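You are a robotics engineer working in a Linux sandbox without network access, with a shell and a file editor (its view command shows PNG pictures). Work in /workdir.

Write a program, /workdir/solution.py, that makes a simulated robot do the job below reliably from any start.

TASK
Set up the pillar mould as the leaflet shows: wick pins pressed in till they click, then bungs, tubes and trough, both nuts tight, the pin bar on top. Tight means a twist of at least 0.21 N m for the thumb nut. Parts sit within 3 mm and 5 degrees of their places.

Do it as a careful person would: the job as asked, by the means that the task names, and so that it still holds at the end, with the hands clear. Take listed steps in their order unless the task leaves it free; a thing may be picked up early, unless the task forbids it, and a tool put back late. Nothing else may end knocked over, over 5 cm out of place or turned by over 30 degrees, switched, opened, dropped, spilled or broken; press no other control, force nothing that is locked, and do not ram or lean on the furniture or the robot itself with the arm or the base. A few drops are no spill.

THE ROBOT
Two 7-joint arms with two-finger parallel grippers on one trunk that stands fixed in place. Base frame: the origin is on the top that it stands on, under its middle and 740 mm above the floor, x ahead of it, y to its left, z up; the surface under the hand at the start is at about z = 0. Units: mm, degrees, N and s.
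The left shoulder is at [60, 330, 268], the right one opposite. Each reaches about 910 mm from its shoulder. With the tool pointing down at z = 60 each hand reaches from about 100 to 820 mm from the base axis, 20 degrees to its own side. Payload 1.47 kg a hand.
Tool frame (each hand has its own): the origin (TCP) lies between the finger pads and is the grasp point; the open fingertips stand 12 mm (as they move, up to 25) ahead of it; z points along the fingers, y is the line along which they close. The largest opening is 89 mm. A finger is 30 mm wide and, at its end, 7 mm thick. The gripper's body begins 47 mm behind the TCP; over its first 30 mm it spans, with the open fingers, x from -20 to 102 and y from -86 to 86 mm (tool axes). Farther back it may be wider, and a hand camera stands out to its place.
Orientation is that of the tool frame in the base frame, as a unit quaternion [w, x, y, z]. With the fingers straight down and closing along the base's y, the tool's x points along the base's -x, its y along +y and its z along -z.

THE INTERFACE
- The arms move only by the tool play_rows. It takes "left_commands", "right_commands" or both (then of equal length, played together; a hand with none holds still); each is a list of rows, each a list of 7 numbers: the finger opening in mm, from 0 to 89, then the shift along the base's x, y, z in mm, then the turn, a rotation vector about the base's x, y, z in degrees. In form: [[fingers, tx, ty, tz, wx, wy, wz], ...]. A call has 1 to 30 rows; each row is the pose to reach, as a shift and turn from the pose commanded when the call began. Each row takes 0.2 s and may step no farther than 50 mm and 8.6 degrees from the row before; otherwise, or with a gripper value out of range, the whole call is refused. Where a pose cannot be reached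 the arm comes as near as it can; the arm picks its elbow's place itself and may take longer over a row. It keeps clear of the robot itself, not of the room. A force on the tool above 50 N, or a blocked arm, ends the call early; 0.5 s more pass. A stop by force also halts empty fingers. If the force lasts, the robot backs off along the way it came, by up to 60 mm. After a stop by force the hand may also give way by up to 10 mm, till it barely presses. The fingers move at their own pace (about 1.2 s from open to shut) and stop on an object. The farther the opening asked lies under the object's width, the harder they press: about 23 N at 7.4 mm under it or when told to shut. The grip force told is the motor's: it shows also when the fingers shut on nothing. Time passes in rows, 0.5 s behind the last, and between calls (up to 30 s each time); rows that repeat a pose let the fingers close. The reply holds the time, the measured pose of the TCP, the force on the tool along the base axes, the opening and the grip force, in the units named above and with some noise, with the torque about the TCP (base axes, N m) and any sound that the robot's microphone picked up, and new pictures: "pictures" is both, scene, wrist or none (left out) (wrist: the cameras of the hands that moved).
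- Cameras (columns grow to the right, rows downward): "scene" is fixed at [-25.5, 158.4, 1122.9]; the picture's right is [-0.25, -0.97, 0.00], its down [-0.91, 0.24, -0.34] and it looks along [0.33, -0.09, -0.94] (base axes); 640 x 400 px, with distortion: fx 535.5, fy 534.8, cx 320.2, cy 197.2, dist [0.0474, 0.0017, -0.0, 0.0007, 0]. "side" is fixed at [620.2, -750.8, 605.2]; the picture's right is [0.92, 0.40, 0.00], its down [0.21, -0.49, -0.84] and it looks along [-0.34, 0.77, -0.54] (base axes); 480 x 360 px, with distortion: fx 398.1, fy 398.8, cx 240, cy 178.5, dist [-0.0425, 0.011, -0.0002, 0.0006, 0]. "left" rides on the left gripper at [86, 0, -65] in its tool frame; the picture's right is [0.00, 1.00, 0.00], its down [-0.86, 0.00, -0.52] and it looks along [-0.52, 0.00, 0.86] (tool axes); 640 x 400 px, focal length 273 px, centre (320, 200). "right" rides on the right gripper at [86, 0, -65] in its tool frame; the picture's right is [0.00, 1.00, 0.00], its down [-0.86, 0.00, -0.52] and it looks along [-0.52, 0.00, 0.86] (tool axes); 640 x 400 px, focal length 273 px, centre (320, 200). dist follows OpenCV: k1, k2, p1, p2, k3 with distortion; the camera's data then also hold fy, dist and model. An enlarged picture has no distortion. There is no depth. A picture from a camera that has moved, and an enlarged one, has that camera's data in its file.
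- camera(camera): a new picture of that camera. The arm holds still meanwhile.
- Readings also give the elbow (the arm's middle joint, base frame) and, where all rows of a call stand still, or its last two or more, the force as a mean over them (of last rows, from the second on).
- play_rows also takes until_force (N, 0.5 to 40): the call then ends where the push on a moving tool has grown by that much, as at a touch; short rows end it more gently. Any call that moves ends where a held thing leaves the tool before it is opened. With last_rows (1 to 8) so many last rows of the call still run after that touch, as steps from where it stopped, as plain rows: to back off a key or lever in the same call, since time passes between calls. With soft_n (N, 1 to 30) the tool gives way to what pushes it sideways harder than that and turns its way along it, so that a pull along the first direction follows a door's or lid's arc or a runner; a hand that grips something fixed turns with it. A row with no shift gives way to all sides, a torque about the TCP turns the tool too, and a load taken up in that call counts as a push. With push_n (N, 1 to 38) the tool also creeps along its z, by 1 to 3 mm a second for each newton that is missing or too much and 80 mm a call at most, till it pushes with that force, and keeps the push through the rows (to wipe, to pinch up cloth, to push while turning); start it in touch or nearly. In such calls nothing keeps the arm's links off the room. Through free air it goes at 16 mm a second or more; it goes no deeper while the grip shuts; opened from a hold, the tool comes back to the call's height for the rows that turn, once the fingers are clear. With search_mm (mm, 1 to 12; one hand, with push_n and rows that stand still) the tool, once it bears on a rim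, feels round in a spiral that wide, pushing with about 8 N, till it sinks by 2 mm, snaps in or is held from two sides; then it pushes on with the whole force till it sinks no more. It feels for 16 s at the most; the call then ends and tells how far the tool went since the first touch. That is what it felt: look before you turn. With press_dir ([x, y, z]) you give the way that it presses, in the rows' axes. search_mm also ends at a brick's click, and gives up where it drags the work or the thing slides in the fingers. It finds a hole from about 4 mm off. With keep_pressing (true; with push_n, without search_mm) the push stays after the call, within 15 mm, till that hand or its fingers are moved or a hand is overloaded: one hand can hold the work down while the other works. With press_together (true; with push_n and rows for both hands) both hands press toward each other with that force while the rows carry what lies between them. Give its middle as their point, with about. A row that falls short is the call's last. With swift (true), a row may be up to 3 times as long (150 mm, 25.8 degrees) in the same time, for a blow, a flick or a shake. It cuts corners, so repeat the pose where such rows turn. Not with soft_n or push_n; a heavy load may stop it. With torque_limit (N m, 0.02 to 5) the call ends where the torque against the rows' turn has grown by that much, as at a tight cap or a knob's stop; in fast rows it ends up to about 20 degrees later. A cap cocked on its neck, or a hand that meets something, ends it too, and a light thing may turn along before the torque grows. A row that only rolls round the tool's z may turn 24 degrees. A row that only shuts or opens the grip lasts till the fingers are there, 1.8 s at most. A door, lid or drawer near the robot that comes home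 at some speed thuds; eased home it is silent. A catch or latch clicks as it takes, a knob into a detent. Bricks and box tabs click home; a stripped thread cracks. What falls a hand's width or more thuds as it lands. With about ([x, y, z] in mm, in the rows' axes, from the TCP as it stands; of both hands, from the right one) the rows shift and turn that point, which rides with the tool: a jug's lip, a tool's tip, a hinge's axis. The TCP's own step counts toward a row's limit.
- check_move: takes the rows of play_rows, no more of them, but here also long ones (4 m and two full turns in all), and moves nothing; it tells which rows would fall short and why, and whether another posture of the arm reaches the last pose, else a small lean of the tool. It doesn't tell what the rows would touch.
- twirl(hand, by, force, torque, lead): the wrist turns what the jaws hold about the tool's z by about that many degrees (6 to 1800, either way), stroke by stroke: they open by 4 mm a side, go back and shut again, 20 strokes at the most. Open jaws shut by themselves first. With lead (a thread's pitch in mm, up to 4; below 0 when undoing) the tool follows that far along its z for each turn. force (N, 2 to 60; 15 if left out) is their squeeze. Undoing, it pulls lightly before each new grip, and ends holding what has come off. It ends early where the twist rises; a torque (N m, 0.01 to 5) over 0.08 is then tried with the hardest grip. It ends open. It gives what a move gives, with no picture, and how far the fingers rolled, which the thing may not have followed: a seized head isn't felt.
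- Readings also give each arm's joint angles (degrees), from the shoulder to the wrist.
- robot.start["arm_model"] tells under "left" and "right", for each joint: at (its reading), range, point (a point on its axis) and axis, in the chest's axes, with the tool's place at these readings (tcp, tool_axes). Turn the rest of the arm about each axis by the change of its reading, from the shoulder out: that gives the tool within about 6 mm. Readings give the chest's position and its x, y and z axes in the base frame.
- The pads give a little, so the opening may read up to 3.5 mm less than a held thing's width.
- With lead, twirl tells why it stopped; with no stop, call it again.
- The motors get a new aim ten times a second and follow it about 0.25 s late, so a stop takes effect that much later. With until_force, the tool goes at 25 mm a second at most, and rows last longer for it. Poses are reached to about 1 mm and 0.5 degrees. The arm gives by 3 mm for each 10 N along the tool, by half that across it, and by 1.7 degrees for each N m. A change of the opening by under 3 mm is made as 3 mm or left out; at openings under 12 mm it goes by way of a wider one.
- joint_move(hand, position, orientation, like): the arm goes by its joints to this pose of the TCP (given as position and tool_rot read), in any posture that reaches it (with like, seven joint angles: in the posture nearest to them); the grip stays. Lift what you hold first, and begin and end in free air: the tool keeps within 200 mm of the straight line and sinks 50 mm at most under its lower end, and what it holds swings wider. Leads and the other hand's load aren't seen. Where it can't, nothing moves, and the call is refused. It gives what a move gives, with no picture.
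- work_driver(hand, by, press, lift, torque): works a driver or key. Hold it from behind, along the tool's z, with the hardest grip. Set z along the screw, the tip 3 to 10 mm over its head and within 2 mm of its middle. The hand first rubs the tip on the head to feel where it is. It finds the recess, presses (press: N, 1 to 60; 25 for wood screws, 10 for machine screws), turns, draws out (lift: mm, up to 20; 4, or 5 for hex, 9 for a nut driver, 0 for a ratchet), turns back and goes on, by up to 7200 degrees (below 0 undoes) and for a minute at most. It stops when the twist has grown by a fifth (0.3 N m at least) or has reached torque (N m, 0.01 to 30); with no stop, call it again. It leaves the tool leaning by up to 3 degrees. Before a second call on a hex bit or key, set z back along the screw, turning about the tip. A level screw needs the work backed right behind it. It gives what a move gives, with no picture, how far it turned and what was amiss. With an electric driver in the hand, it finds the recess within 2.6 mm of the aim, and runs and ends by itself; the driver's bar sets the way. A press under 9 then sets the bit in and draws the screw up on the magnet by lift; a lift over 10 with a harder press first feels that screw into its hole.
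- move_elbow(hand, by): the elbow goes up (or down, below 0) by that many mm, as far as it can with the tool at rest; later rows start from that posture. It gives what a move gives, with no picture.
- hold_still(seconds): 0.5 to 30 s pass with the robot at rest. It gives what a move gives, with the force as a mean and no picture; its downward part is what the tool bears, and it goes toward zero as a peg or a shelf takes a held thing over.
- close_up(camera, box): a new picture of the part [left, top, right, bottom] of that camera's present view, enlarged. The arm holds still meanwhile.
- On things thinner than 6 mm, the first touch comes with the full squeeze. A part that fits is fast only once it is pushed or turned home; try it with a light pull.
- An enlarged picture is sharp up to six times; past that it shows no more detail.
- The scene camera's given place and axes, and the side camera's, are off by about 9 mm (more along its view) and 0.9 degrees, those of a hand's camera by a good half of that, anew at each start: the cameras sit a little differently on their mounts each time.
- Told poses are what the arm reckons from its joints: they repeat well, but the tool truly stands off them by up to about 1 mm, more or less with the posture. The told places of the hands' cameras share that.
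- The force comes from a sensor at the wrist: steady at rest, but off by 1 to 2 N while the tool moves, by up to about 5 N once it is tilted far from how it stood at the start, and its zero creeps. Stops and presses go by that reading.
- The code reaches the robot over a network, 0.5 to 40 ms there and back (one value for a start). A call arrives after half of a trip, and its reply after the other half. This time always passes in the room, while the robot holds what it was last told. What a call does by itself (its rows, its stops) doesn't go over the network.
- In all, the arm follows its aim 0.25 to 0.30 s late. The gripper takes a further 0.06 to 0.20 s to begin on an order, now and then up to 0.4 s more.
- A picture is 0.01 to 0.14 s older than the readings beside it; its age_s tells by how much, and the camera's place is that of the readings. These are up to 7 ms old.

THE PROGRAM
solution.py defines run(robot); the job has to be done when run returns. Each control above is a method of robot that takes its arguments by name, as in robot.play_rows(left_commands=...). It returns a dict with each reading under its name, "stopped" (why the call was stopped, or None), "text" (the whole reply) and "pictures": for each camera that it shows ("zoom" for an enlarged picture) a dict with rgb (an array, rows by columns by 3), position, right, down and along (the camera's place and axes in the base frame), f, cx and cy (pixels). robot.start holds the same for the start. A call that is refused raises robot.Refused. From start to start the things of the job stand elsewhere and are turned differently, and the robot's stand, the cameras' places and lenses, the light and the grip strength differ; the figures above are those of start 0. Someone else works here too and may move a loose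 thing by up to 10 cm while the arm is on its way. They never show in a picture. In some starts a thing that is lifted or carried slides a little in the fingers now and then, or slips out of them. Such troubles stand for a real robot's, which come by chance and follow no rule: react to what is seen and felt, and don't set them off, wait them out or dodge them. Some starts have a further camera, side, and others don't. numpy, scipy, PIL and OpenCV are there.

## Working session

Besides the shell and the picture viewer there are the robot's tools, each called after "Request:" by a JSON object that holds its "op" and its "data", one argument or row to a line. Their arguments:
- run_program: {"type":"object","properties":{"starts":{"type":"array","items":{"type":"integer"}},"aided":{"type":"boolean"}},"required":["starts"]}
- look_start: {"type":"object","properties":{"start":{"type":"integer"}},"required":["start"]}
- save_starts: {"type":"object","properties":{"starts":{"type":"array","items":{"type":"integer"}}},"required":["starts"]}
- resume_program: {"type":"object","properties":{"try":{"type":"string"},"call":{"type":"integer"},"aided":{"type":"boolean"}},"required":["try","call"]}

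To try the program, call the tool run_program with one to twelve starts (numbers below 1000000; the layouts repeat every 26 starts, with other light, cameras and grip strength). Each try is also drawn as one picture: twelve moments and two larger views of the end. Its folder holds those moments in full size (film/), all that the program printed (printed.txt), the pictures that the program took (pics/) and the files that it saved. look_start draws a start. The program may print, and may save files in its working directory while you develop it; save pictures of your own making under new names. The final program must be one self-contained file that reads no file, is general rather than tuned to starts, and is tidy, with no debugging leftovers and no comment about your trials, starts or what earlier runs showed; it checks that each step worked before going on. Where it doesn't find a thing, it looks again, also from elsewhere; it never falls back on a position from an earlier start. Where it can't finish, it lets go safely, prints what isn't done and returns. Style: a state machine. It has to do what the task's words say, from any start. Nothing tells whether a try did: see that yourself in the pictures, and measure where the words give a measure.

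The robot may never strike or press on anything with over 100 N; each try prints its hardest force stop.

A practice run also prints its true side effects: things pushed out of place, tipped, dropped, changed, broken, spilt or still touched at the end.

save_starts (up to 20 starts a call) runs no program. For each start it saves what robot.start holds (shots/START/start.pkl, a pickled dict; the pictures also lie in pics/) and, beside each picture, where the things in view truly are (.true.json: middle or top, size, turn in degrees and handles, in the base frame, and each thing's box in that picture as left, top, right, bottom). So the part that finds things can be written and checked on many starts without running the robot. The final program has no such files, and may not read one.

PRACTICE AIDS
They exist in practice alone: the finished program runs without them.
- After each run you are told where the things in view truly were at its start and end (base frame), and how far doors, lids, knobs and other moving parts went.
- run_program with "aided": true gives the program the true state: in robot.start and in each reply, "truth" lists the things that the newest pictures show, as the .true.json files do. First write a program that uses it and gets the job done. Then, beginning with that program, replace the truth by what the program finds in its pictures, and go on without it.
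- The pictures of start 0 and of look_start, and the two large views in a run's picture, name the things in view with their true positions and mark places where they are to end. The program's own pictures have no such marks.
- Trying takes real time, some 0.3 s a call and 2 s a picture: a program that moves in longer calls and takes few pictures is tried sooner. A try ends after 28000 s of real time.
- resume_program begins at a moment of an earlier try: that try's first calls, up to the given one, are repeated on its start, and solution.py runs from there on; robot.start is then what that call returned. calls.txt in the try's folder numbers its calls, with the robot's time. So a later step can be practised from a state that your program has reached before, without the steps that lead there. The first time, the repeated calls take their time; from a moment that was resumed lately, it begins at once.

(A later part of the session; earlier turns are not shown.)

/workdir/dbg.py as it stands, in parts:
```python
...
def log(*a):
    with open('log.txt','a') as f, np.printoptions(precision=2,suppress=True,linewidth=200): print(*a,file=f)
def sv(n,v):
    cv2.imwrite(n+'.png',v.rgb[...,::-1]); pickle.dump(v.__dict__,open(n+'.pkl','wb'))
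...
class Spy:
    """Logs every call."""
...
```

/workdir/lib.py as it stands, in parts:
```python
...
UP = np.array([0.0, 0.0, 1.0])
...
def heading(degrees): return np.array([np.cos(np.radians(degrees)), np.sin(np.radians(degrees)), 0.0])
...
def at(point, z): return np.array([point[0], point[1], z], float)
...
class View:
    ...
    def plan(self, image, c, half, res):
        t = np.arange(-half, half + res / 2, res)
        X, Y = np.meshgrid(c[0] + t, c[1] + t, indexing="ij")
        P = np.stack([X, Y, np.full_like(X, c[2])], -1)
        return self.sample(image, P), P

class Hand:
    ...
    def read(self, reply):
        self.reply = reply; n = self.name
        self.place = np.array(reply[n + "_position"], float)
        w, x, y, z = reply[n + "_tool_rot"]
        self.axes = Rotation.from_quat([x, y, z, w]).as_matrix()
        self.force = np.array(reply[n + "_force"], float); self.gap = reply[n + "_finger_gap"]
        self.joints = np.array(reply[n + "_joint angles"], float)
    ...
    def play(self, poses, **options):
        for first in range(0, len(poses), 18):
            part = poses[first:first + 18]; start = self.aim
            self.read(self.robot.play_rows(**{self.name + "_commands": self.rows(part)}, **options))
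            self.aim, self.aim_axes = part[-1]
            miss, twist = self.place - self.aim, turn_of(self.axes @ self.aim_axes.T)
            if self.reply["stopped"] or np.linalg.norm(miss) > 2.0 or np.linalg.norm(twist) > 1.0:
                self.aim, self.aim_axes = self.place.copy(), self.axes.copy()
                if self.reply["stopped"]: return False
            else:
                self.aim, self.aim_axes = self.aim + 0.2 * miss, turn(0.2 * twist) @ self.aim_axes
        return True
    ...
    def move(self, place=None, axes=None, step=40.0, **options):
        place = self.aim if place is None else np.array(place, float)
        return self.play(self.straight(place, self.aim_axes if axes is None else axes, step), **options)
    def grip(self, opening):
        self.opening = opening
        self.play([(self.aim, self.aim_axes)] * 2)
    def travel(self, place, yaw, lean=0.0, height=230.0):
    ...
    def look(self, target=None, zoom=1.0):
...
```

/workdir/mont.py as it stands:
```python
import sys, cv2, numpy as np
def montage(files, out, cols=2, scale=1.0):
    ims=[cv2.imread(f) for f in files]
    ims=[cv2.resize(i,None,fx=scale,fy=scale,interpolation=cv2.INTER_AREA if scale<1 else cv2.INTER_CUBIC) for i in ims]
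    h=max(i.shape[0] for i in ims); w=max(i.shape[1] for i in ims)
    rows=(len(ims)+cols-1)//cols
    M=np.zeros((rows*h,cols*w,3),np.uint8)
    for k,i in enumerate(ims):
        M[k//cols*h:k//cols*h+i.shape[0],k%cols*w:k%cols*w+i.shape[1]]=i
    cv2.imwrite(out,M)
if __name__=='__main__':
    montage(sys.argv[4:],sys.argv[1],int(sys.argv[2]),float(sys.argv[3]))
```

```bash
cd /workdir; D=$(ls -d runs/* | tail -1); sed 's/T\[[^]]*\]//; s/J\[[^]]*\]//; s/play_r //; s/stopped in row//; s/(left hand)//' $D/spy.txt | awk '$1<58 && /until_force.: 22/ || $1>=58' | grep -v ', 2[0-9][0-9]\.[0-9]\] F.*[0-9] *$' | cut -c1-150
```

```text
9 l {'until_force': 22} t21.7 [346.3, 182.0, 100.3] F[-1.6, 0.8, 1.6]  g3.6/21.1  ['heard: snap', ' 12 : TOUCH']
19 l {'until_force': 22} t42.7 [342.9, 132.6, 100.3] F[-2.1, 1.6, 2.2]  g3.6/20.4  ['heard: snap', ' 10 : TOUCH']
29 l {'until_force': 22} t63.4 [339.7, 83.0, 100.4] F[-2.5, 2.4, 3.2]  g3.6/20.7  ['heard: snap', ' 13 : TOUCH']
39 l {'until_force': 22} t84.6 [336.0, 31.2, 100.3] F[-1.9, -1.4, 0.6]  g3.6/20.7  ['heard: snap', ' 10 : TOUCH']
49 l {'until_force': 22} t105.3 [332.8, -18.9, 100.3] F[-1.0, -1.4, 0.7]  g3.6/20.4  ['heard: snap', ' 11 : TOUCH']
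58 l  t119.7 [346.2, 181.8, 170.5] F[0.0, -0.2, -0.3]  g24.0/23.8 
59 l  t120.5 [346.5, 182.6, 167.9] F[0.1, 0.1, -0.1]  g25.9/22.8 
60 l  t121.2 [346.9, 182.4, 164.2] F[0.2, 0.0, -0.1]  g26.4/22.9 
61 l  t122.0 [345.9, 182.4, 160.9] F[0.1, -0.1, -0.3]  g26.4/22.7 
62 l  t122.8 [346.4, 182.3, 158.7] F[0.4, 0.0, -0.2]  g26.4/22.9 
63 l  t123.6 [346.8, 182.3, 155.4] F[0.0, -0.1, -0.2]  g26.4/23.0 
64 l {'until_force': 8} t127.8 [346.5, 182.4, 104.1] F[0.1, 0.1, -0.1]  g26.4/22.9 
65 l  t129.1 [346.4, 182.5, 104.0] F[0.1, 0.1, 0.0]  g39.6/0.1 
67 l  t133.5 [337.1, 425.3, 33.0] F[-0.2, 0.1, 0.2]  g44.9/0.0 
68 l  t135.0 [337.0, 424.8, 33.3] F[-0.3, -0.2, 0.3]  g25.2/4.5 
69 l  t138.8 [343.0, 132.9, 182.1] F[0.1, 0.3, -0.5]  g25.2/4.6 
70 l  t139.6 [343.0, 133.4, 178.8] F[0.1, 0.0, -0.5]  g25.2/4.4 
71 l  t140.4 [343.3, 132.7, 176.7] F[-0.1, 0.1, 0.0]  g25.2/4.7 
72 l  t141.1 [342.7, 132.6, 173.2] F[0.0, 0.1, -0.3]  g25.2/4.8 
73 l  t141.9 [343.6, 132.4, 170.2] F[0.0, -0.1, -0.4]  g25.9/6.4 
74 l  t142.7 [343.8, 132.6, 167.5] F[0.0, 0.0, -0.4]  g26.4/9.1 
75 l  t143.5 [343.8, 132.6, 164.7] F[0.0, 0.0, -0.4]  g26.4/8.1 
76 l  t144.2 [342.8, 132.6, 161.2] F[0.0, -0.2, -0.2]  g26.4/8.9 
77 l  t145.0 [343.3, 132.1, 158.8] F[-0.1, -0.2, -0.2]  g26.4/8.6  ['heard: pop']
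78 l  t145.8 [343.6, 132.2, 155.2] F[0.2, -0.1, -0.1]  g26.4/8.5 
79 l {'until_force': 8} t150.0 [343.4, 132.4, 103.8] F[-0.2, 0.0, -0.5]  g26.4/8.3 
80 l  t151.3 [343.3, 132.5, 103.8] F[0.1, 0.2, -0.4]  g40.3/0.1 
82 l  t156.3 [438.2, 458.8, 33.4] F[0.0, 0.1, -0.7]  g45.1/0.0 
83 l  t157.9 [437.6, 458.5, 33.4] F[-0.3, 0.2, 1.7]  g21.6/23.0 
84 l  t162.0 [341.0, 82.3, 182.5] F[-0.2, 0.2, -0.5]  g21.6/22.8 
85 l  t162.8 [341.3, 82.3, 179.3] F[-0.1, -0.1, -0.2]  g21.6/22.4 
86 l  t163.6 [341.7, 82.1, 176.3] F[-0.1, -0.1, -0.1]  g21.6/23.1 
87 l  t164.4 [341.1, 82.5, 173.3] F[0.0, 0.2, -0.6]  g21.6/22.6 
88 l  t165.1 [341.9, 82.1, 170.3] F[-0.2, -0.1, -0.3]  g24.7/23.4 
89 l  t165.9 [342.0, 82.3, 167.8] F[0.1, 0.2, -0.3]  g26.9/22.8 
90 l  t166.7 [341.7, 82.4, 164.5] F[0.0, 0.0, -0.2]  g27.1/22.8  ['heard: pop']
91 l  t167.5 [341.2, 82.4, 162.8] F[-3.1, 1.8, 3.9]  g27.1/22.6  ['heard: snap']
92 l  t168.2 [340.8, 82.3, 161.0] F[-3.6, 2.6, 5.2]  g27.1/22.9 
93 l  t169.0 [341.6, 82.2, 155.5] F[-0.1, 0.3, -0.4]  g27.1/23.5  ['heard: pop']
94 l {'until_force': 8} t170.0 [341.8, 82.8, 154.7] F[0.0, -0.1, -0.3]  g27.1/22.6  [' 2 : TOUCH']
95 l  t171.3 [341.7, 82.7, 154.9] F[0.2, 0.1, -0.3]  g40.1/0.0  ['heard: thud']
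97 l  t176.7 [263.8, 533.0, 151.2] F[0.1, 0.1, -0.1]  g45.1/0.2 
98 l  t177.8 [263.1, 532.8, 33.6] F[0.1, 0.1, 0.0]  g45.1/0.5 
99 l  t179.7 [263.5, 533.0, 34.1] F[-1.0, -0.2, 3.7]  g24.7/5.5 
101 l  t185.8 [338.2, 33.0, 182.4] F[-0.1, 0.3, -0.5]  g24.7/5.8 
102 l  t186.6 [338.4, 33.1, 178.9] F[0.0, 0.1, -0.3]  g24.7/4.6  ['heard: pop']
103 l  t187.4 [338.4, 33.0, 176.9] F[-0.1, 0.2, -0.3]  g24.7/5.1 
104 l  t188.1 [338.4, 32.8, 173.6] F[-0.1, -0.1, -0.3]  g24.7/5.1 
105 l  t188.9 [338.6, 32.8, 170.6] F[-0.1, 0.2, -0.2]  g25.7/6.5 
106 l  t189.7 [338.4, 33.2, 167.2] F[0.0, 0.1, -0.1]  g26.4/7.6 
107 l  t190.5 [338.4, 32.9, 164.1] F[-0.1, 0.0, -0.4]  g26.4/8.1 
108 l  t191.2 [338.8, 32.8, 161.0] F[0.0, -0.1, -0.4]  g26.4/8.1 
109 l  t192.0 [338.5, 32.7, 158.5] F[-0.1, 0.0, -0.5]  g26.4/8.8 
110 l  t192.8 [338.5, 32.8, 155.1] F[-0.2, -0.1, -0.3]  g26.4/8.1 
111 l {'until_force': 8} t196.9 [338.6, 32.8, 103.7] F[0.0, 0.1, -0.2]  g26.4/8.2 
112 l  t198.1 [338.6, 32.8, 103.6] F[0.0, 0.0, -0.2]  g40.1/0.1 
113 l  t199.3 [338.3, 33.1, 199.8] F[-0.5, 0.1, -0.5]  g40.1/0.1 
```

```bash
cd /workdir; cat > exp.py <<'E'
def run(robot):
    robot=Spy(robot)
    L=Hand(robot,'left'); R=Hand(robot,'right'); L.opening=22
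    L.mount=np.array([6.1,-5.03,-10,-0.26,-0.03,0.33])
    B=np.array([339.7,82.76,0]); u=heading(86.01)
    def tips(n):
        L.opening=60; L.travel(at(B,200)+[-55,0,0],176,height=200); v=L.look(at(B,147),1.05); sv(n,v)
        im=v.rgb.astype('f4').min(2); out=[]
        for k in range(5):
            s=B+u*50*(2-k); pl,P=v.plan(im,at(s,147),14,0.1); pl=cv2.GaussianBlur(pl,(0,0),6)-cv2.GaussianBlur(pl,(0,0),15); out.append((P[np.unravel_index(pl.argmax(),pl.shape)]-s)[:2])
        log(n,*out)
    tips('t0')
    L.opening=22; L.travel(at(B,190),86,height=200); L.move(at(B,160)); L.grip(0)
    for i in range(7): L.move(L.aim+[1,0,0])
    for i in range(7): L.move(L.aim-[1,0,0])
    L.grip(22); L.move(at(B,200)); tips('t1')
    s=B+u*50
    L.opening=22; L.travel(at(s,190),86,height=200); L.move(at(s,160)); L.grip(0)
    for i in range(6): L.move(L.aim+[0,0,1.2])
    L.grip(22); L.move(at(s,200)); tips('t2')
E
cat lib.py dbg.py exp.py > solution.py
cat > show.sh <<'E'
#!/bin/bash
D=${D:-$(ls -d runs/* | tail -1)}
sed 's/T\[[^]]*\]//; s/J\[[^]]*\]//; s/play_r //; s/stopped in row//; s/([a-z]* hand)//' $D/spy.txt | awk -v a=${1:-0} -v b=${2:-99999} '$1>=a && $1<=b' | cut -c1-${3:-170}
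E
chmod +x show.sh
```

```text
(no output)
```

Request:
{"op": "resume_program", "data": {
  "try": "runs/012_start0",
  "call": 51
}}

```text
start 0: the program ran to its end; ended at 149 s after 36 calls; force stops 0; side effects: none; picture: runs/013_start0/film.png
truly, at the start (base frame, mm): mould base middle [340.0, 82.0, 63.0], turned -94.0 degrees; bung middle [264.0, 533.0, 10.0], turned 72.0 degrees; mould tube middle [315.0, -405.0, 45.0], turned -96.0 degrees; bung middle [337.0, 425.0, 10.0], turned 102.0 degrees; mould tube middle [531.0, -176.0, 45.0], turned -14.0 degrees; bung middle [438.0, 458.0, 10.0], turned -154.0 degrees; mould tube middle [197.0, -265.0, 45.0], turned -142.0 degrees; bung middle [170.0, 273.0, 10.0], turned -113.0 degrees; mould tube middle [410.0, -234.0, 45.0], turned -179.0 degrees; bung middle [340.0, 361.0, 10.0], turned 47.0 degrees; mould tube middle [439.0, -97.0, 45.0], turned -166.0 degrees; pouring trough middle [195.0, 10.0, 8.0], turned -100.0 degrees; pin bar middle [466.0, 124.0, 8.0], turned 91.0 degrees; wick pin middle [227.0, 405.0, 74.0], turned 93.0 degrees; wick pin middle [230.0, 364.0, 74.0], turned 93.0 degrees; wick pin middle [235.0, 323.0, 74.0], turned 93.0 degrees
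truly, at the end (base frame, mm): mould base middle [340.0, 82.0, 63.0], turned -94.0 degrees; bung middle [264.0, 533.0, 10.0], turned 72.0 degrees; mould tube middle [315.0, -405.0, 45.0], turned -96.0 degrees; bung middle [337.0, 425.0, 10.0], turned 102.0 degrees; mould tube middle [531.0, -176.0, 45.0], turned -14.0 degrees; bung middle [438.0, 458.0, 10.0], turned -154.0 degrees; mould tube middle [197.0, -265.0, 45.0], turned -142.0 degrees; bung middle [170.0, 273.0, 10.0], turned -113.0 degrees; mould tube middle [410.0, -234.0, 45.0], turned -179.0 degrees; bung middle [340.0, 361.0, 10.0], turned 47.0 degrees; mould tube middle [439.0, -97.0, 45.0], turned -166.0 degrees; pouring trough middle [195.0, 10.0, 8.0], turned -100.0 degrees; pin bar middle [466.0, 124.0, 8.0], turned 91.0 degrees; wick pin middle [346.0, 182.0, 80.0], turned 86.0 degrees; wick pin middle [343.0, 132.0, 81.0], turned 86.0 degrees; wick pin middle [339.0, 82.0, 80.0], turned 86.0 degrees
```

```bash
cd /workdir; D=$(ls -d runs/* | tail -1); ./show.sh; cat $D/log.txt
```

```text
1 l  t111.2 [285.2, 82.2, 200.1] F[0.1, 0.1, -0.5]  g60.0/0.0 
2 close_ l 
3 l  t114.8 [340.1, 82.4, 190.5] F[-0.1, 0.4, -0.3]  g22.1/0.0 
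4 l  t115.5 [339.9, 82.7, 159.8] F[-0.1, 0.0, -0.4]  g22.1/0.1 
5 l  t117.1 [340.1, 82.3, 160.4] F[0.4, -0.2, 0.1]  g3.6/20.8  ['heard: pop']
6 l  t117.9 [340.8, 82.1, 160.6] F[-0.1, 0.1, 0.0]  g3.6/20.8 
7 l  t118.6 [341.8, 82.0, 160.5] F[-0.3, 0.1, 0.2]  g3.6/20.8 
8 l  t119.4 [342.8, 82.2, 160.5] F[-0.2, 0.2, 0.0]  g4.1/21.0 
9 l  t120.2 [343.6, 81.8, 160.4] F[-0.5, 0.1, 0.2]  g4.1/20.4 
10 l  t121.0 [344.7, 82.3, 160.6] F[-0.6, -0.4, 0.0]  g4.1/20.7 
11 l  t121.7 [345.6, 82.2, 160.4] F[-0.7, -0.3, 0.1]  g4.1/20.6 
12 l  t122.5 [346.5, 82.0, 160.3] F[-0.7, 0.1, 0.0]  g4.1/20.9 
13 l  t123.3 [345.6, 82.2, 160.6] F[-0.2, -0.2, 0.1]  g4.1/21.2 
14 l  t124.0 [344.6, 82.5, 160.5] F[-0.4, -0.2, 0.2]  g4.1/20.8 
15 l  t124.8 [344.6, 82.5, 160.5] F[-0.4, -0.2, 0.3]  g4.1/20.1 
16 l  t125.6 [342.8, 81.9, 160.6] F[-0.4, 0.2, 0.3]  g4.1/20.6 
17 l  t126.4 [341.8, 81.8, 160.6] F[-0.1, 0.1, -0.1]  g3.6/20.4 
18 l  t127.1 [340.8, 82.1, 160.6] F[-0.1, 0.0, -0.3]  g3.6/20.7 
19 l  t127.9 [339.9, 82.6, 160.6] F[0.1, 0.0, -0.2]  g3.6/20.4 
20 l  t129.3 [339.9, 82.6, 160.5] F[-0.1, -0.1, -0.3]  g22.1/0.0  ['heard: snap']
21 l  t130.0 [339.5, 82.7, 200.6] F[0.1, -0.2, -0.4]  g22.1/0.2 
22 l  t133.0 [284.7, 82.8, 200.1] F[0.4, 0.1, 0.0]  g60.0/0.1 
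23 close_ l 
24 l  t136.3 [343.7, 132.3, 189.6] F[0.2, -0.2, -0.3]  g22.1/0.0 
25 l  t137.1 [343.1, 133.4, 159.7] F[0.0, 0.1, -0.5]  g22.1/0.0 
26 l  t138.7 [343.2, 133.3, 159.8] F[0.1, -0.1, -0.3]  g3.6/20.6  ['heard: pop']
27 l  t139.5 [343.1, 133.1, 160.9] F[-0.1, -0.1, 0.3]  g3.6/20.5 
28 l  t140.2 [343.0, 133.1, 161.9] F[0.1, 0.0, -0.2]  g3.6/20.4 
29 l  t141.0 [343.1, 133.1, 163.0] F[0.1, -0.1, -0.1]  g3.6/20.5 
30 l  t141.8 [343.4, 133.0, 164.8] F[0.2, 0.1, -0.4]  g3.6/21.0 
31 l  t142.6 [343.4, 133.0, 165.7] F[0.1, 0.1, -0.6]  g3.6/20.6 
32 l  t143.3 [343.3, 133.1, 166.9] F[0.1, -0.1, -0.4]  g3.6/20.4 
33 l  t144.7 [343.3, 133.1, 166.9] F[-0.1, 0.0, -0.2]  g22.1/0.1 
34 l  t145.6 [343.3, 132.5, 199.9] F[0.0, 0.1, -0.1]  g22.1/0.1 
35 l  t148.8 [284.7, 82.4, 200.0] F[0.2, -0.7, -0.1]  g60.0/0.1 
36 close_ l 
t0 [ 1.1 -1.7] [ 1.5 -1.6] [14.   1.4] [-0.2 -0.7] [-0.1 -0.6]
t1 [ 1.4 -3.3] [-0.  -0.7] [14.  -3.1] [ 0.1 -0.7] [ 0.3 -0.7]
t2 [ 0.9 -3.8] [-0.6 -0.4] [-1.3 -2.3] [-0.1 -0.8] [ 0.2 -1. ]
```

```bash
cd /workdir; cp runs/013_start0/t0.png pics/t0.png; cat > exp.py <<'E'
def run(robot):
    robot=Spy(robot)
    L=Hand(robot,'left'); R=Hand(robot,'right'); L.opening=22
    L.mount=np.array([6.1,-5.03,-10,-0.26,-0.03,0.33])
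    B=np.array([339.7,82.76,0]); u=heading(86.01)
    L.opening=22; L.travel(at(B,190),86,height=200); L.move(at(B,164)+[7,0,0])
    for i in range(7): L.move(L.aim+[1,0,0],step=0.3)
    sv('a',L.look(at(B,100),2))
    for i in range(2): L.move(L.aim-[3.5,0,0],step=0.3)
    sv('b',L.look(at(B,100),2))
    L.move(at(B,200))
    s=B+u*50
    L.travel(at(s,190),86,height=200); L.move(at(s,80+40)+[7,0,0])
    for i in range(6): L.move(L.aim+[1,0,0],step=0.3)
    for i in range(2): L.move(L.aim-[3,0,0],step=0.3)
    L.move(at(s,200))
E
cat lib.py dbg.py exp.py > solution.py
```

```text
(no output)
```

Request:
{"op": "resume_program", "data": {
  "try": "runs/012_start0",
  "call": 51
}}

```text
start 0: the program ran to its end; ended at 144 s after 25 calls; force stops 0; side effects: none; picture: runs/014_start0/film.png
truly, at the start (base frame, mm): mould base middle [340.0, 82.0, 63.0], turned -94.0 degrees; bung middle [264.0, 533.0, 10.0], turned 72.0 degrees; mould tube middle [315.0, -405.0, 45.0], turned -96.0 degrees; bung middle [337.0, 425.0, 10.0], turned 102.0 degrees; mould tube middle [531.0, -176.0, 45.0], turned -14.0 degrees; bung middle [438.0, 458.0, 10.0], turned -154.0 degrees; mould tube middle [197.0, -265.0, 45.0], turned -142.0 degrees; bung middle [170.0, 273.0, 10.0], turned -113.0 degrees; mould tube middle [410.0, -234.0, 45.0], turned -179.0 degrees; bung middle [340.0, 361.0, 10.0], turned 47.0 degrees; mould tube middle [439.0, -97.0, 45.0], turned -166.0 degrees; pouring trough middle [195.0, 10.0, 8.0], turned -100.0 degrees; pin bar middle [466.0, 124.0, 8.0], turned 91.0 degrees; wick pin middle [227.0, 405.0, 74.0], turned 93.0 degrees; wick pin middle [230.0, 364.0, 74.0], turned 93.0 degrees; wick pin middle [235.0, 323.0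, 74.0], turned 93.0 degrees
truly, at the end (base frame, mm): mould base middle [340.0, 82.0, 63.0], turned -94.0 degrees; bung middle [264.0, 533.0, 10.0], turned 72.0 degrees; mould tube middle [315.0, -405.0, 45.0], turned -96.0 degrees; bung middle [337.0, 425.0, 10.0], turned 102.0 degrees; mould tube middle [531.0, -176.0, 45.0], turned -14.0 degrees; bung middle [438.0, 458.0, 10.0], turned -154.0 degrees; mould tube middle [197.0, -265.0, 45.0], turned -142.0 degrees; bung middle [170.0, 273.0, 10.0], turned -113.0 degrees; mould tube middle [410.0, -234.0, 45.0], turned -179.0 degrees; bung middle [340.0, 361.0, 10.0], turned 47.0 degrees; mould tube middle [439.0, -97.0, 45.0], turned -166.0 degrees; pouring trough middle [195.0, 10.0, 8.0], turned -100.0 degrees; pin bar middle [466.0, 124.0, 8.0], turned 91.0 degrees; wick pin middle [346.0, 182.0, 80.0], turned 86.0 degrees; wick pin middle [343.0, 132.0, 80.0], turned 86.0 degrees; wick pin middle [346.0, 82.0, 79.0], turned 86.0 degrees
```

```bash
cd /workdir; D=$(ls -d runs/* | tail -1); ./show.sh;  python3 mont.py pics/m.png 3 0.8 pics/t0.png $D/{a,b}.png
```

```text
1 l  t109.6 [340.5, 82.4, 190.6] F[0.3, 0.0, 0.0]  g22.1/0.0 
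2 l  t110.4 [346.8, 81.8, 164.8] F[-0.1, 0.2, -0.1]  g22.1/0.0 
3 l  t111.8 [347.9, 81.6, 164.5] F[-0.2, 0.0, -0.1]  g22.1/0.0 
4 l  t113.1 [348.8, 82.6, 164.4] F[-0.5, -0.1, -0.1]  g22.1/0.3 
5 l  t114.5 [350.0, 82.2, 164.6] F[0.1, 0.0, 0.0]  g22.1/0.0  ['heard: pop']
6 l  t115.9 [350.8, 82.0, 164.2] F[0.1, -0.2, 0.0]  g22.1/0.0 
7 l  t117.3 [351.8, 81.9, 164.4] F[0.0, -0.1, -0.1]  g22.1/0.0 
8 l  t118.6 [353.1, 82.7, 164.2] F[-0.1, 0.0, -0.1]  g22.1/0.0 
9 l  t120.0 [354.0, 82.4, 164.3] F[-0.1, 0.1, 0.0]  g22.1/0.1 
10 close_ l 
11 l  t123.1 [350.5, 82.0, 164.2] F[0.0, 0.3, 0.0]  g22.1/0.1 
12 l  t126.0 [347.3, 81.8, 164.1] F[0.1, 0.0, -0.4]  g22.1/0.1 
13 close_ l 
14 l  t126.9 [339.4, 82.5, 200.1] F[0.0, -0.2, -0.3]  g22.1/0.1 
15 l  t128.1 [343.3, 133.3, 190.0] F[-0.2, 0.0, 0.1]  g22.1/0.0 
16 l  t129.0 [350.2, 132.4, 120.5] F[0.1, 0.0, -0.4]  g22.1/0.0 
17 l  t130.4 [351.3, 132.5, 120.3] F[-0.2, 0.1, -0.1]  g22.1/0.1 
18 l  t131.8 [352.1, 132.1, 120.3] F[-0.3, 0.2, -0.1]  g22.1/0.2 
19 l  t133.2 [353.4, 132.8, 120.2] F[-0.1, 0.1, 0.1]  g22.1/0.1  ['heard: pop']
20 l  t134.5 [354.1, 132.6, 120.2] F[0.0, 0.1, -0.1]  g22.1/0.0 
21 l  t135.9 [355.2, 132.2, 120.3] F[-0.1, 0.0, -0.4]  g22.1/0.1 
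22 l  t137.3 [356.4, 132.0, 120.3] F[0.0, 0.0, -0.3]  g22.1/0.1 
23 l  t139.8 [353.3, 132.8, 120.2] F[-0.1, 0.0, -0.1]  g22.1/0.0 
24 l  t142.4 [349.9, 132.3, 120.0] F[-0.2, -0.1, -0.3]  g22.1/0.1 
25 l  t143.6 [342.3, 133.1, 199.4] F[-0.2, -0.2, -0.4]  g22.1/0.1  ['heard: snap']
```

View /workdir/pics/m.png

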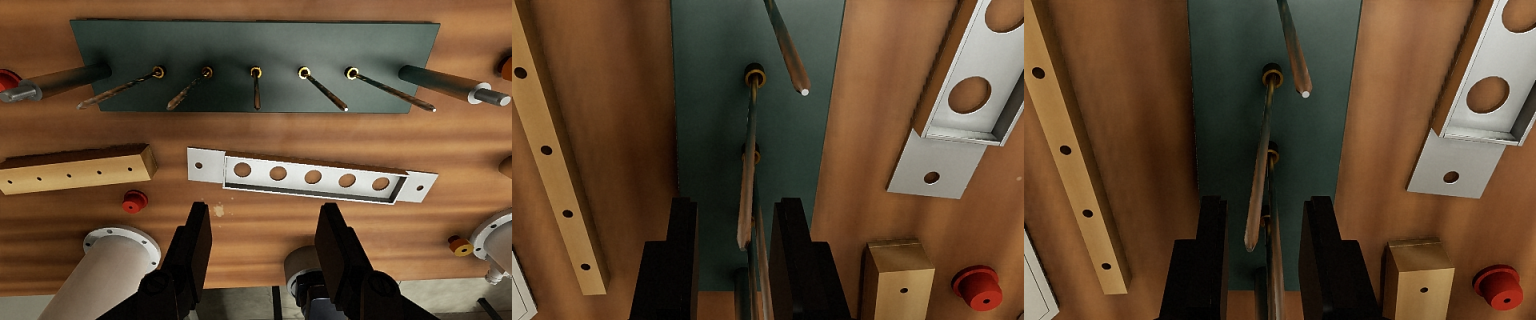

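```bash
cd /workdir; cat > exp.py <<'E'
def run(robot):
    robot=Spy(robot)
    L=Hand(robot,'left'); R=Hand(robot,'right'); L.opening=22
    B=np.array([339.7,82.76,0]); u=heading(86.01)
    L.travel(at(B,210),86,height=210)
    out=[]
    for i in range(8):
        r=robot.play_rows(left_commands=[[22,0,0,-20 if i%2==0 else 20,0,0,0]]); out.append(r['left_position'])
    log(out); L.read(r)
    for k,z in ((0,164),(1,164),(-1,120)):
        s=B+u*50*k
        L.travel(at(s,190),86,height=200); L.move(at(s,z)+[7.5,0,0])
        for i in range(9):
            L.move(L.aim+[0.45,0,0]); L.read(robot.hold_still(seconds=0.5)) if 0 else None
            if 'pop' in L.reply['text']: break
        L.move(L.aim-[3,0,0]); L.move(at(s,z)); 
        if k==1:
            L.grip(0); L.grip(22)
        L.move(at(s,200))
E
cat lib.py dbg.py exp.py | sed 's/self.aim + 0.2 \* miss/self.aim + 0.0 * miss/' > solution.py
```

```text
(no output)
```

Request:
{"op": "resume_program", "data": {
  "try": "runs/012_start0",
  "call": 51
}}

```text
start 0: the program ran to its end; ended at 144 s after 41 calls; force stops 0; side effects: none; picture: runs/015_start0/film.png
truly, at the start (base frame, mm): mould base middle [340.0, 82.0, 63.0], turned -94.0 degrees; bung middle [264.0, 533.0, 10.0], turned 72.0 degrees; mould tube middle [315.0, -405.0, 45.0], turned -96.0 degrees; bung middle [337.0, 425.0, 10.0], turned 102.0 degrees; mould tube middle [531.0, -176.0, 45.0], turned -14.0 degrees; bung middle [438.0, 458.0, 10.0], turned -154.0 degrees; mould tube middle [197.0, -265.0, 45.0], turned -142.0 degrees; bung middle [170.0, 273.0, 10.0], turned -113.0 degrees; mould tube middle [410.0, -234.0, 45.0], turned -179.0 degrees; bung middle [340.0, 361.0, 10.0], turned 47.0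 degrees; mould tube middle [439.0, -97.0, 45.0], turned -166.0 degrees; pouring trough middle [195.0, 10.0, 8.0], turned -100.0 degrees; pin bar middle [466.0, 124.0, 8.0], turned 91.0 degrees; wick pin middle [227.0, 405.0, 74.0], turned 93.0 degrees; wick pin middle [230.0, 364.0, 74.0], turned 93.0 degrees; wick pin middle [235.0, 323.0, 74.0], turned 93.0 degrees
truly, at the end (base frame, mm): mould base middle [340.0, 82.0, 63.0], turned -94.0 degrees; bung middle [264.0, 533.0, 10.0], turned 72.0 degrees; mould tube middle [315.0, -405.0, 45.0], turned -96.0 degrees; bung middle [337.0, 425.0, 10.0], turned 102.0 degrees; mould tube middle [531.0, -176.0, 45.0], turned -14.0 degrees; bung middle [438.0, 458.0, 10.0], turned -154.0 degrees; mould tube middle [197.0, -265.0, 45.0], turned -142.0 degrees; bung middle [170.0, 273.0, 10.0], turned -113.0 degrees; mould tube middle [410.0, -234.0, 45.0], turned -179.0 degrees; bung middle [340.0, 361.0, 10.0], turned 47.0 degrees; mould tube middle [439.0, -97.0, 45.0], turned -166.0 degrees; pouring trough middle [195.0, 10.0, 8.0], turned -100.0 degrees; pin bar middle [466.0, 124.0, 8.0], turned 91.0 degrees; wick pin middle [346.0, 182.0, 80.0], turned 86.0 degrees; wick pin middle [343.0, 132.0, 80.0], turned 86.0 degrees; wick pin middle [340.0, 82.0, 80.0], turned 86.0 degrees
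```

```bash
cd /workdir; D=$(ls -d runs/* | tail -1); cat $D/log.txt; ./show.sh 10 | cut -d' ' -f1,4-
```

```text
[[339.5, 82.4, 189.9], [340.2, 82.3, 210.8], [339.6, 81.9, 190.7], [339.9, 82.5, 210.3], [339.5, 82.3, 190.6], [340.3, 82.3, 210.3], [339.9, 82.0, 190.9], [340.4, 81.6, 210.8]]
10 t116.6 [339.9, 82.7, 190.7] F[0.0, 0.2, 0.3]  g22.1/0.0 
11 t117.3 [347.5, 82.0, 164.4] F[0.2, -0.2, 0.0]  g22.1/0.1 
12 t118.1 [347.4, 82.3, 163.9] F[0.3, 0.0, -0.2]  g22.1/0.1 
13 t118.9 [348.6, 82.1, 164.1] F[0.1, -0.2, -0.1]  g22.1/0.0 
14 t119.7 [348.5, 82.1, 164.0] F[0.0, -0.2, -0.1]  g22.1/0.0 
15 t120.4 [349.5, 81.8, 164.2] F[0.1, -0.1, -0.1]  g22.1/0.1  ['heard: pop']
16 t121.2 [345.7, 81.9, 164.7] F[-0.3, 0.2, 0.2]  g22.1/0.1  ['heard: snap']
17 t122.0 [339.6, 82.1, 164.9] F[0.2, -0.1, -0.1]  g22.1/0.1 
18 t122.8 [339.5, 82.1, 200.7] F[-0.1, 0.1, -0.2]  g22.1/0.1 
19 t124.1 [343.0, 132.5, 190.5] F[0.0, -0.1, -0.1]  g22.1/0.2 
20 t125.0 [351.1, 132.1, 164.3] F[-0.5, -0.2, 0.2]  g22.1/0.0 
21 t125.8 [351.0, 131.9, 164.6] F[-0.1, 0.1, -0.2]  g22.1/0.1 
22 t126.5 [352.2, 131.6, 164.3] F[-0.1, 0.2, -0.3]  g22.1/0.0 
23 t127.3 [352.1, 131.5, 164.4] F[-0.2, 0.0, 0.1]  g22.1/0.1 
24 t128.1 [352.1, 131.5, 164.4] F[0.0, -0.3, -0.2]  g22.1/0.1 
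25 t128.9 [353.3, 132.1, 164.5] F[0.0, -0.1, -0.2]  g22.1/0.1  ['heard: pop']
26 t129.6 [349.8, 131.8, 164.6] F[0.2, -0.1, -0.2]  g22.1/0.0 
27 t130.4 [343.5, 132.2, 164.4] F[-0.1, 0.0, -0.3]  g22.1/0.1  ['heard: snap']
28 t132.0 [343.5, 132.2, 164.3] F[0.1, 0.0, -0.3]  g3.6/20.8  ['heard: pop']
29 t133.3 [343.5, 132.2, 164.2] F[0.3, 0.1, -0.4]  g22.1/0.2  ['heard: snap']
30 t134.1 [343.0, 132.5, 200.4] F[-0.1, 0.0, -0.2]  g22.1/0.0 
31 t135.5 [336.1, 31.5, 190.7] F[-0.1, 0.0, -0.2]  g22.1/0.1 
32 t136.5 [343.4, 31.9, 120.7] F[0.0, 0.1, 0.1]  g22.1/0.1 
33 t137.2 [344.3, 31.8, 119.9] F[0.2, -0.1, 0.0]  g22.1/0.1 
34 t138.0 [344.5, 31.8, 120.0] F[0.1, 0.0, -0.1]  g22.1/0.1 
35 t138.8 [344.4, 31.8, 120.0] F[0.0, -0.1, -0.2]  g22.1/0.1 
36 t139.6 [345.3, 31.7, 120.1] F[-0.4, -0.1, -0.2]  g22.1/0.2 
37 t140.3 [345.3, 31.8, 120.1] F[-0.3, 0.1, 0.0]  g22.1/0.2 
38 t141.1 [346.5, 32.3, 120.0] F[-0.1, 0.2, -0.2]  g22.1/0.2  ['heard: pop']
39 t141.9 [342.8, 32.4, 120.0] F[0.0, 0.1, -0.1]  g22.1/0.1 
40 t142.7 [336.2, 31.9, 120.3] F[0.2, 0.1, -0.4]  g22.1/0.0 
41 t143.6 [335.3, 32.4, 199.9] F[-0.3, -0.1, -0.4]  g22.1/0.2  ['heard: snap']
```

```bash
cd /workdir; cat > exp.py <<'E'
def run(robot):
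    robot=Spy(robot)
    L=Hand(robot,'left'); R=Hand(robot,'right'); L.opening=22
    L.mount=np.array([6.1,-5.03,-10,-0.26,-0.03,0.33]); R.mount=np.array([-4.04,-1.73,7.67,0.29,0.28,0.2])
    B=np.array([339.7,82.6,0]); u=heading(86.01)
    for k,b in enumerate([(340.5,361),(337,425),(438,458),(264,533),(170,273)]):
        H=L if k<4 else R
        if k==4: L.travel([250,580,300],180)
        H.opening=45
        H.travel(at(b,34),[90,90,90,180,180][k]); H.grip(20)
        s=B+u*50*(2-k); off=np.array([[0,0,0],[1,0,0],[0,1.5,0],[2,0,0],[0,0,0]][k])
        H.travel(at(s,147.5+34+4)+off,86 if k<4 else 266)
        H.move(at(H.aim,147.5+34-12),step=3,until_force=3)
        H.grip(40); H.move(at(H.aim,200))
    for k,b in enumerate([(439,-97),(410,-234),(531,-176),(315,-405),(197,-265)]):
        R.opening=55
        R.travel(at(b,92),[180,270,270,180,180][k],height=270); R.grip(10)
        s=B+u*50*(2-k); off=np.array([[0,0,0],[1,0,0],[0,1.5,0],[2,0,0],[0,0,0]][k])
        R.travel(at(s,147.5+92+8)+off,266,height=270)
        R.move(at(R.aim,130),step=20); sv(f'tube{k}',R.look(at(s,100),1.5))
        R.move(at(R.aim,104),step=2,until_force=6)
        R.grip(50); R.move(at(R.aim,200))
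    R.travel(at(B,200)+[20,0,0],176); sv('tubes',R.look())
    R.opening=75; R.travel([194.2,10.8,25],259.6); R.grip(30); R.move(R.aim+UP*30,step=15)
    R.travel(at(B,190),266,height=200); R.move(at(B,158),step=10); sv('trough',R.look())
    R.move(at(B,126),step=2,until_force=6); R.grip(75); R.move(at(B,200))
    R.opening=55; R.travel([322,-175,120],180); v=R.look(np.array([322,-175,24]),3); sv('nut',v)
    pl,P=v.plan(v.rgb.astype('f4').sum(2),[330,-185,24],25,0.2); pl=cv2.GaussianBlur(pl,(0,0),12)-cv2.GaussianBlur(pl,(0,0),25); n=P[np.unravel_index(pl.argmin(),pl.shape)]; log(n)
    R.move(at(n,37)); R.grip(10); s=B-u*160; R.travel(at(s,168),180); sv('nuthover',R.look(at(s,140),2.5))
    R.move(at(s,150),step=2,until_force=3)
E
cat lib.py dbg.py exp.py > solution.py
```

```text
(no output)
```

Request:
{"op": "resume_program", "data": {
  "try": "runs/012_start0",
  "call": 51
}}

```text
start 0: the program ran to its end; ended at 314 s after 100 calls; force stops 0; side effects: pm nut1 is still touched; picture: runs/016_start0/film.png
truly, at the start (base frame, mm): mould base middle [340.0, 82.0, 63.0], turned -94.0 degrees; bung middle [264.0, 533.0, 10.0], turned 72.0 degrees; mould tube middle [315.0, -405.0, 45.0], turned -96.0 degrees; bung middle [337.0, 425.0, 10.0], turned 102.0 degrees; mould tube middle [531.0, -176.0, 45.0], turned -14.0 degrees; bung middle [438.0, 458.0, 10.0], turned -154.0 degrees; mould tube middle [197.0, -265.0, 45.0], turned -142.0 degrees; bung middle [170.0, 273.0, 10.0], turned -113.0 degrees; mould tube middle [410.0, -234.0, 45.0], turned -179.0 degrees; bung middle [340.0, 361.0, 10.0], turned 47.0 degrees; mould tube middle [439.0, -97.0, 45.0], turned -166.0 degrees; pouring trough middle [195.0, 10.0, 8.0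], turned -100.0 degrees; pin bar middle [466.0, 124.0, 8.0], turned 91.0 degrees; wick pin middle [227.0, 405.0, 74.0], turned 93.0 degrees; wick pin middle [230.0, 364.0, 74.0], turned 93.0 degrees; wick pin middle [235.0, 323.0, 74.0], turned 93.0 degrees
truly, at the end (base frame, mm): mould base middle [340.0, 82.0, 63.0], turned -94.0 degrees; bung middle [337.0, 33.0, 22.0], turned -4.0 degrees; mould tube middle [336.0, 33.0, 61.0], turned -15.0 degrees; bung middle [344.0, 132.0, 22.0], turned 95.0 degrees; mould tube middle [340.0, 83.0, 61.0], turned -19.0 degrees; bung middle [340.0, 83.0, 22.0], turned -131.0 degrees; mould tube middle [197.0, -265.0, 45.0], turned -142.0 degrees; bung middle [170.0, 273.0, 10.0], turned -113.0 degrees; mould tube middle [344.0, 132.0, 61.0], turned 176.0 degrees; bung middle [346.0, 182.0, 22.0], turned 32.0 degrees; mould tube middle [346.0, 181.0, 61.0], turned -79.0 degrees; pouring trough middle [340.0, 82.0, 114.0], turned -94.0 degrees; pin bar middle [466.0, 124.0, 8.0], turned 91.0 degrees; wick pin middle [346.0, 182.0, 80.0], turned 86.0 degrees; wick pin middle [343.0, 132.0, 80.0], turned 86.0 degrees; wick pin middle [340.0, 82.0, 80.0], turned 86.0 degrees
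```

```bash
cd /workdir; D=$(ls -d runs/* | tail -1); cat $D/log.txt; ./show.sh | grep -E "heard|until|g[23][0-9].[0-9]/[12][0-9].*XX" ; ./show.sh | tail -22 | grep -v until; python3 mont.py pics/m.png 2 0.8 $D/{tube1,tubes,trough,nuthover}.png
```

```text
[ 326.6 -194.6   24. ]
5 l {'until_force': 3} t119.7 [347.1, 181.9, 169.9] F[0.2, 0.1, -0.1]  g25.7/14.3 
6 l  t121.1 [347.0, 182.0, 169.6] F[0.3, 0.1, 0.1]  g40.1/0.0  ['heard: thud']
11 l {'until_force': 3} t132.7 [344.1, 132.0, 168.7] F[0.1, 0.1, -0.6]  g25.9/13.8 
17 l {'until_force': 3} t148.2 [340.2, 84.2, 169.1] F[0.2, 0.2, -0.2]  g26.4/16.1 
18 l  t149.6 [340.1, 84.2, 169.1] F[0.1, 0.1, 0.0]  g39.6/0.1  ['heard: thud']
25 l {'until_force': 3} t165.5 [338.1, 33.1, 169.1] F[-0.1, -0.2, -0.2]  g25.7/12.6 
26 l  t166.9 [338.0, 33.0, 169.1] F[-0.1, -0.1, -0.2]  g39.6/0.0  ['heard: thud']
34 r {'until_force': 3} t187.8 [332.2, -17.4, 169.4] F[0.1, -0.1, 0.1]  g19.7/0.1 
43 r {'until_force': 6} t206.0 [346.4, 182.1, 108.5] F[0.1, -0.4, 0.8]  g30.7/22.7  [' 14 : TOUCH']
52 r {'until_force': 6} t224.6 [344.1, 132.7, 108.3] F[-0.8, 0.3, 1.0]  g31.9/22.7  [' 13 : TOUCH']
60 r {'until_force': 6} t241.6 [339.7, 84.4, 108.3] F[0.3, -0.3, 0.8]  g30.7/23.5  [' 14 : TOUCH']
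70 r {'until_force': 6} t261.1 [338.9, 32.9, 123.2] F[0.3, 0.2, -0.4]  g31.7/23.1  [' 7 : TOUCH']
79 r {'until_force': 6} t279.3 [332.9, -16.7, 103.9] F[0.6, 0.0, 0.5]  g9.1/0.0 
91 r {'until_force': 6} t300.9 [339.6, 82.4, 131.5] F[0.4, -0.1, -1.9]  g52.1/23.1  [' 16 : TOUCH']
100 r {'until_force': 3} t314.4 [328.6, -76.7, 161.7] F[0.4, -0.2, -0.3]  g30.0/23.2  [' 6 : TOUCH']
80 r  t280.9 [332.9, -16.7, 103.9] F[0.5, 0.1, 0.6]  g49.2/0.1 
81 r  t282.1 [332.5, -17.5, 200.0] F[0.5, -0.3, 0.6]  g49.2/0.0 
82 r  t285.4 [360.3, 83.3, 200.1] F[0.3, 0.0, 0.5]  g49.2/0.1 
83 camera r 
84 r  t289.7 [194.1, 10.7, 59.6] F[0.0, 0.3, -0.1]  g75.1/0.1 
85 r  t290.4 [195.1, 11.0, 25.2] F[0.8, 0.0, 0.4]  g75.1/0.1 
86 r  t292.0 [194.8, 10.5, 25.0] F[0.4, 0.0, 0.4]  g52.1/22.3 
87 r  t293.0 [194.0, 11.1, 55.3] F[0.3, 0.3, -1.7]  g52.1/23.4 
88 r  t295.6 [339.9, 82.8, 190.3] F[0.3, 0.2, -1.7]  g52.1/22.9 
89 r  t296.9 [339.6, 82.0, 157.6] F[0.2, 0.0, -2.0]  g52.1/22.8 
90 camera r 
92 r  t302.3 [339.6, 82.5, 131.4] F[0.5, 0.1, 0.3]  g74.4/0.1 
93 r  t303.3 [339.8, 82.9, 199.2] F[0.2, -0.2, 0.2]  g74.4/0.1 
94 r  t307.0 [321.6, -175.6, 120.1] F[0.3, 0.0, 0.1]  g54.5/0.0 
95 close_ r 
96 r  t308.3 [326.4, -194.0, 37.4] F[0.8, -0.1, 0.6]  g54.5/0.1 
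97 r  t309.9 [326.4, -194.0, 36.9] F[0.2, -0.2, 0.4]  g30.0/22.7 
98 r  t312.6 [328.9, -75.6, 168.2] F[0.6, -0.1, -0.2]  g30.0/22.9 
99 close_ r 
```

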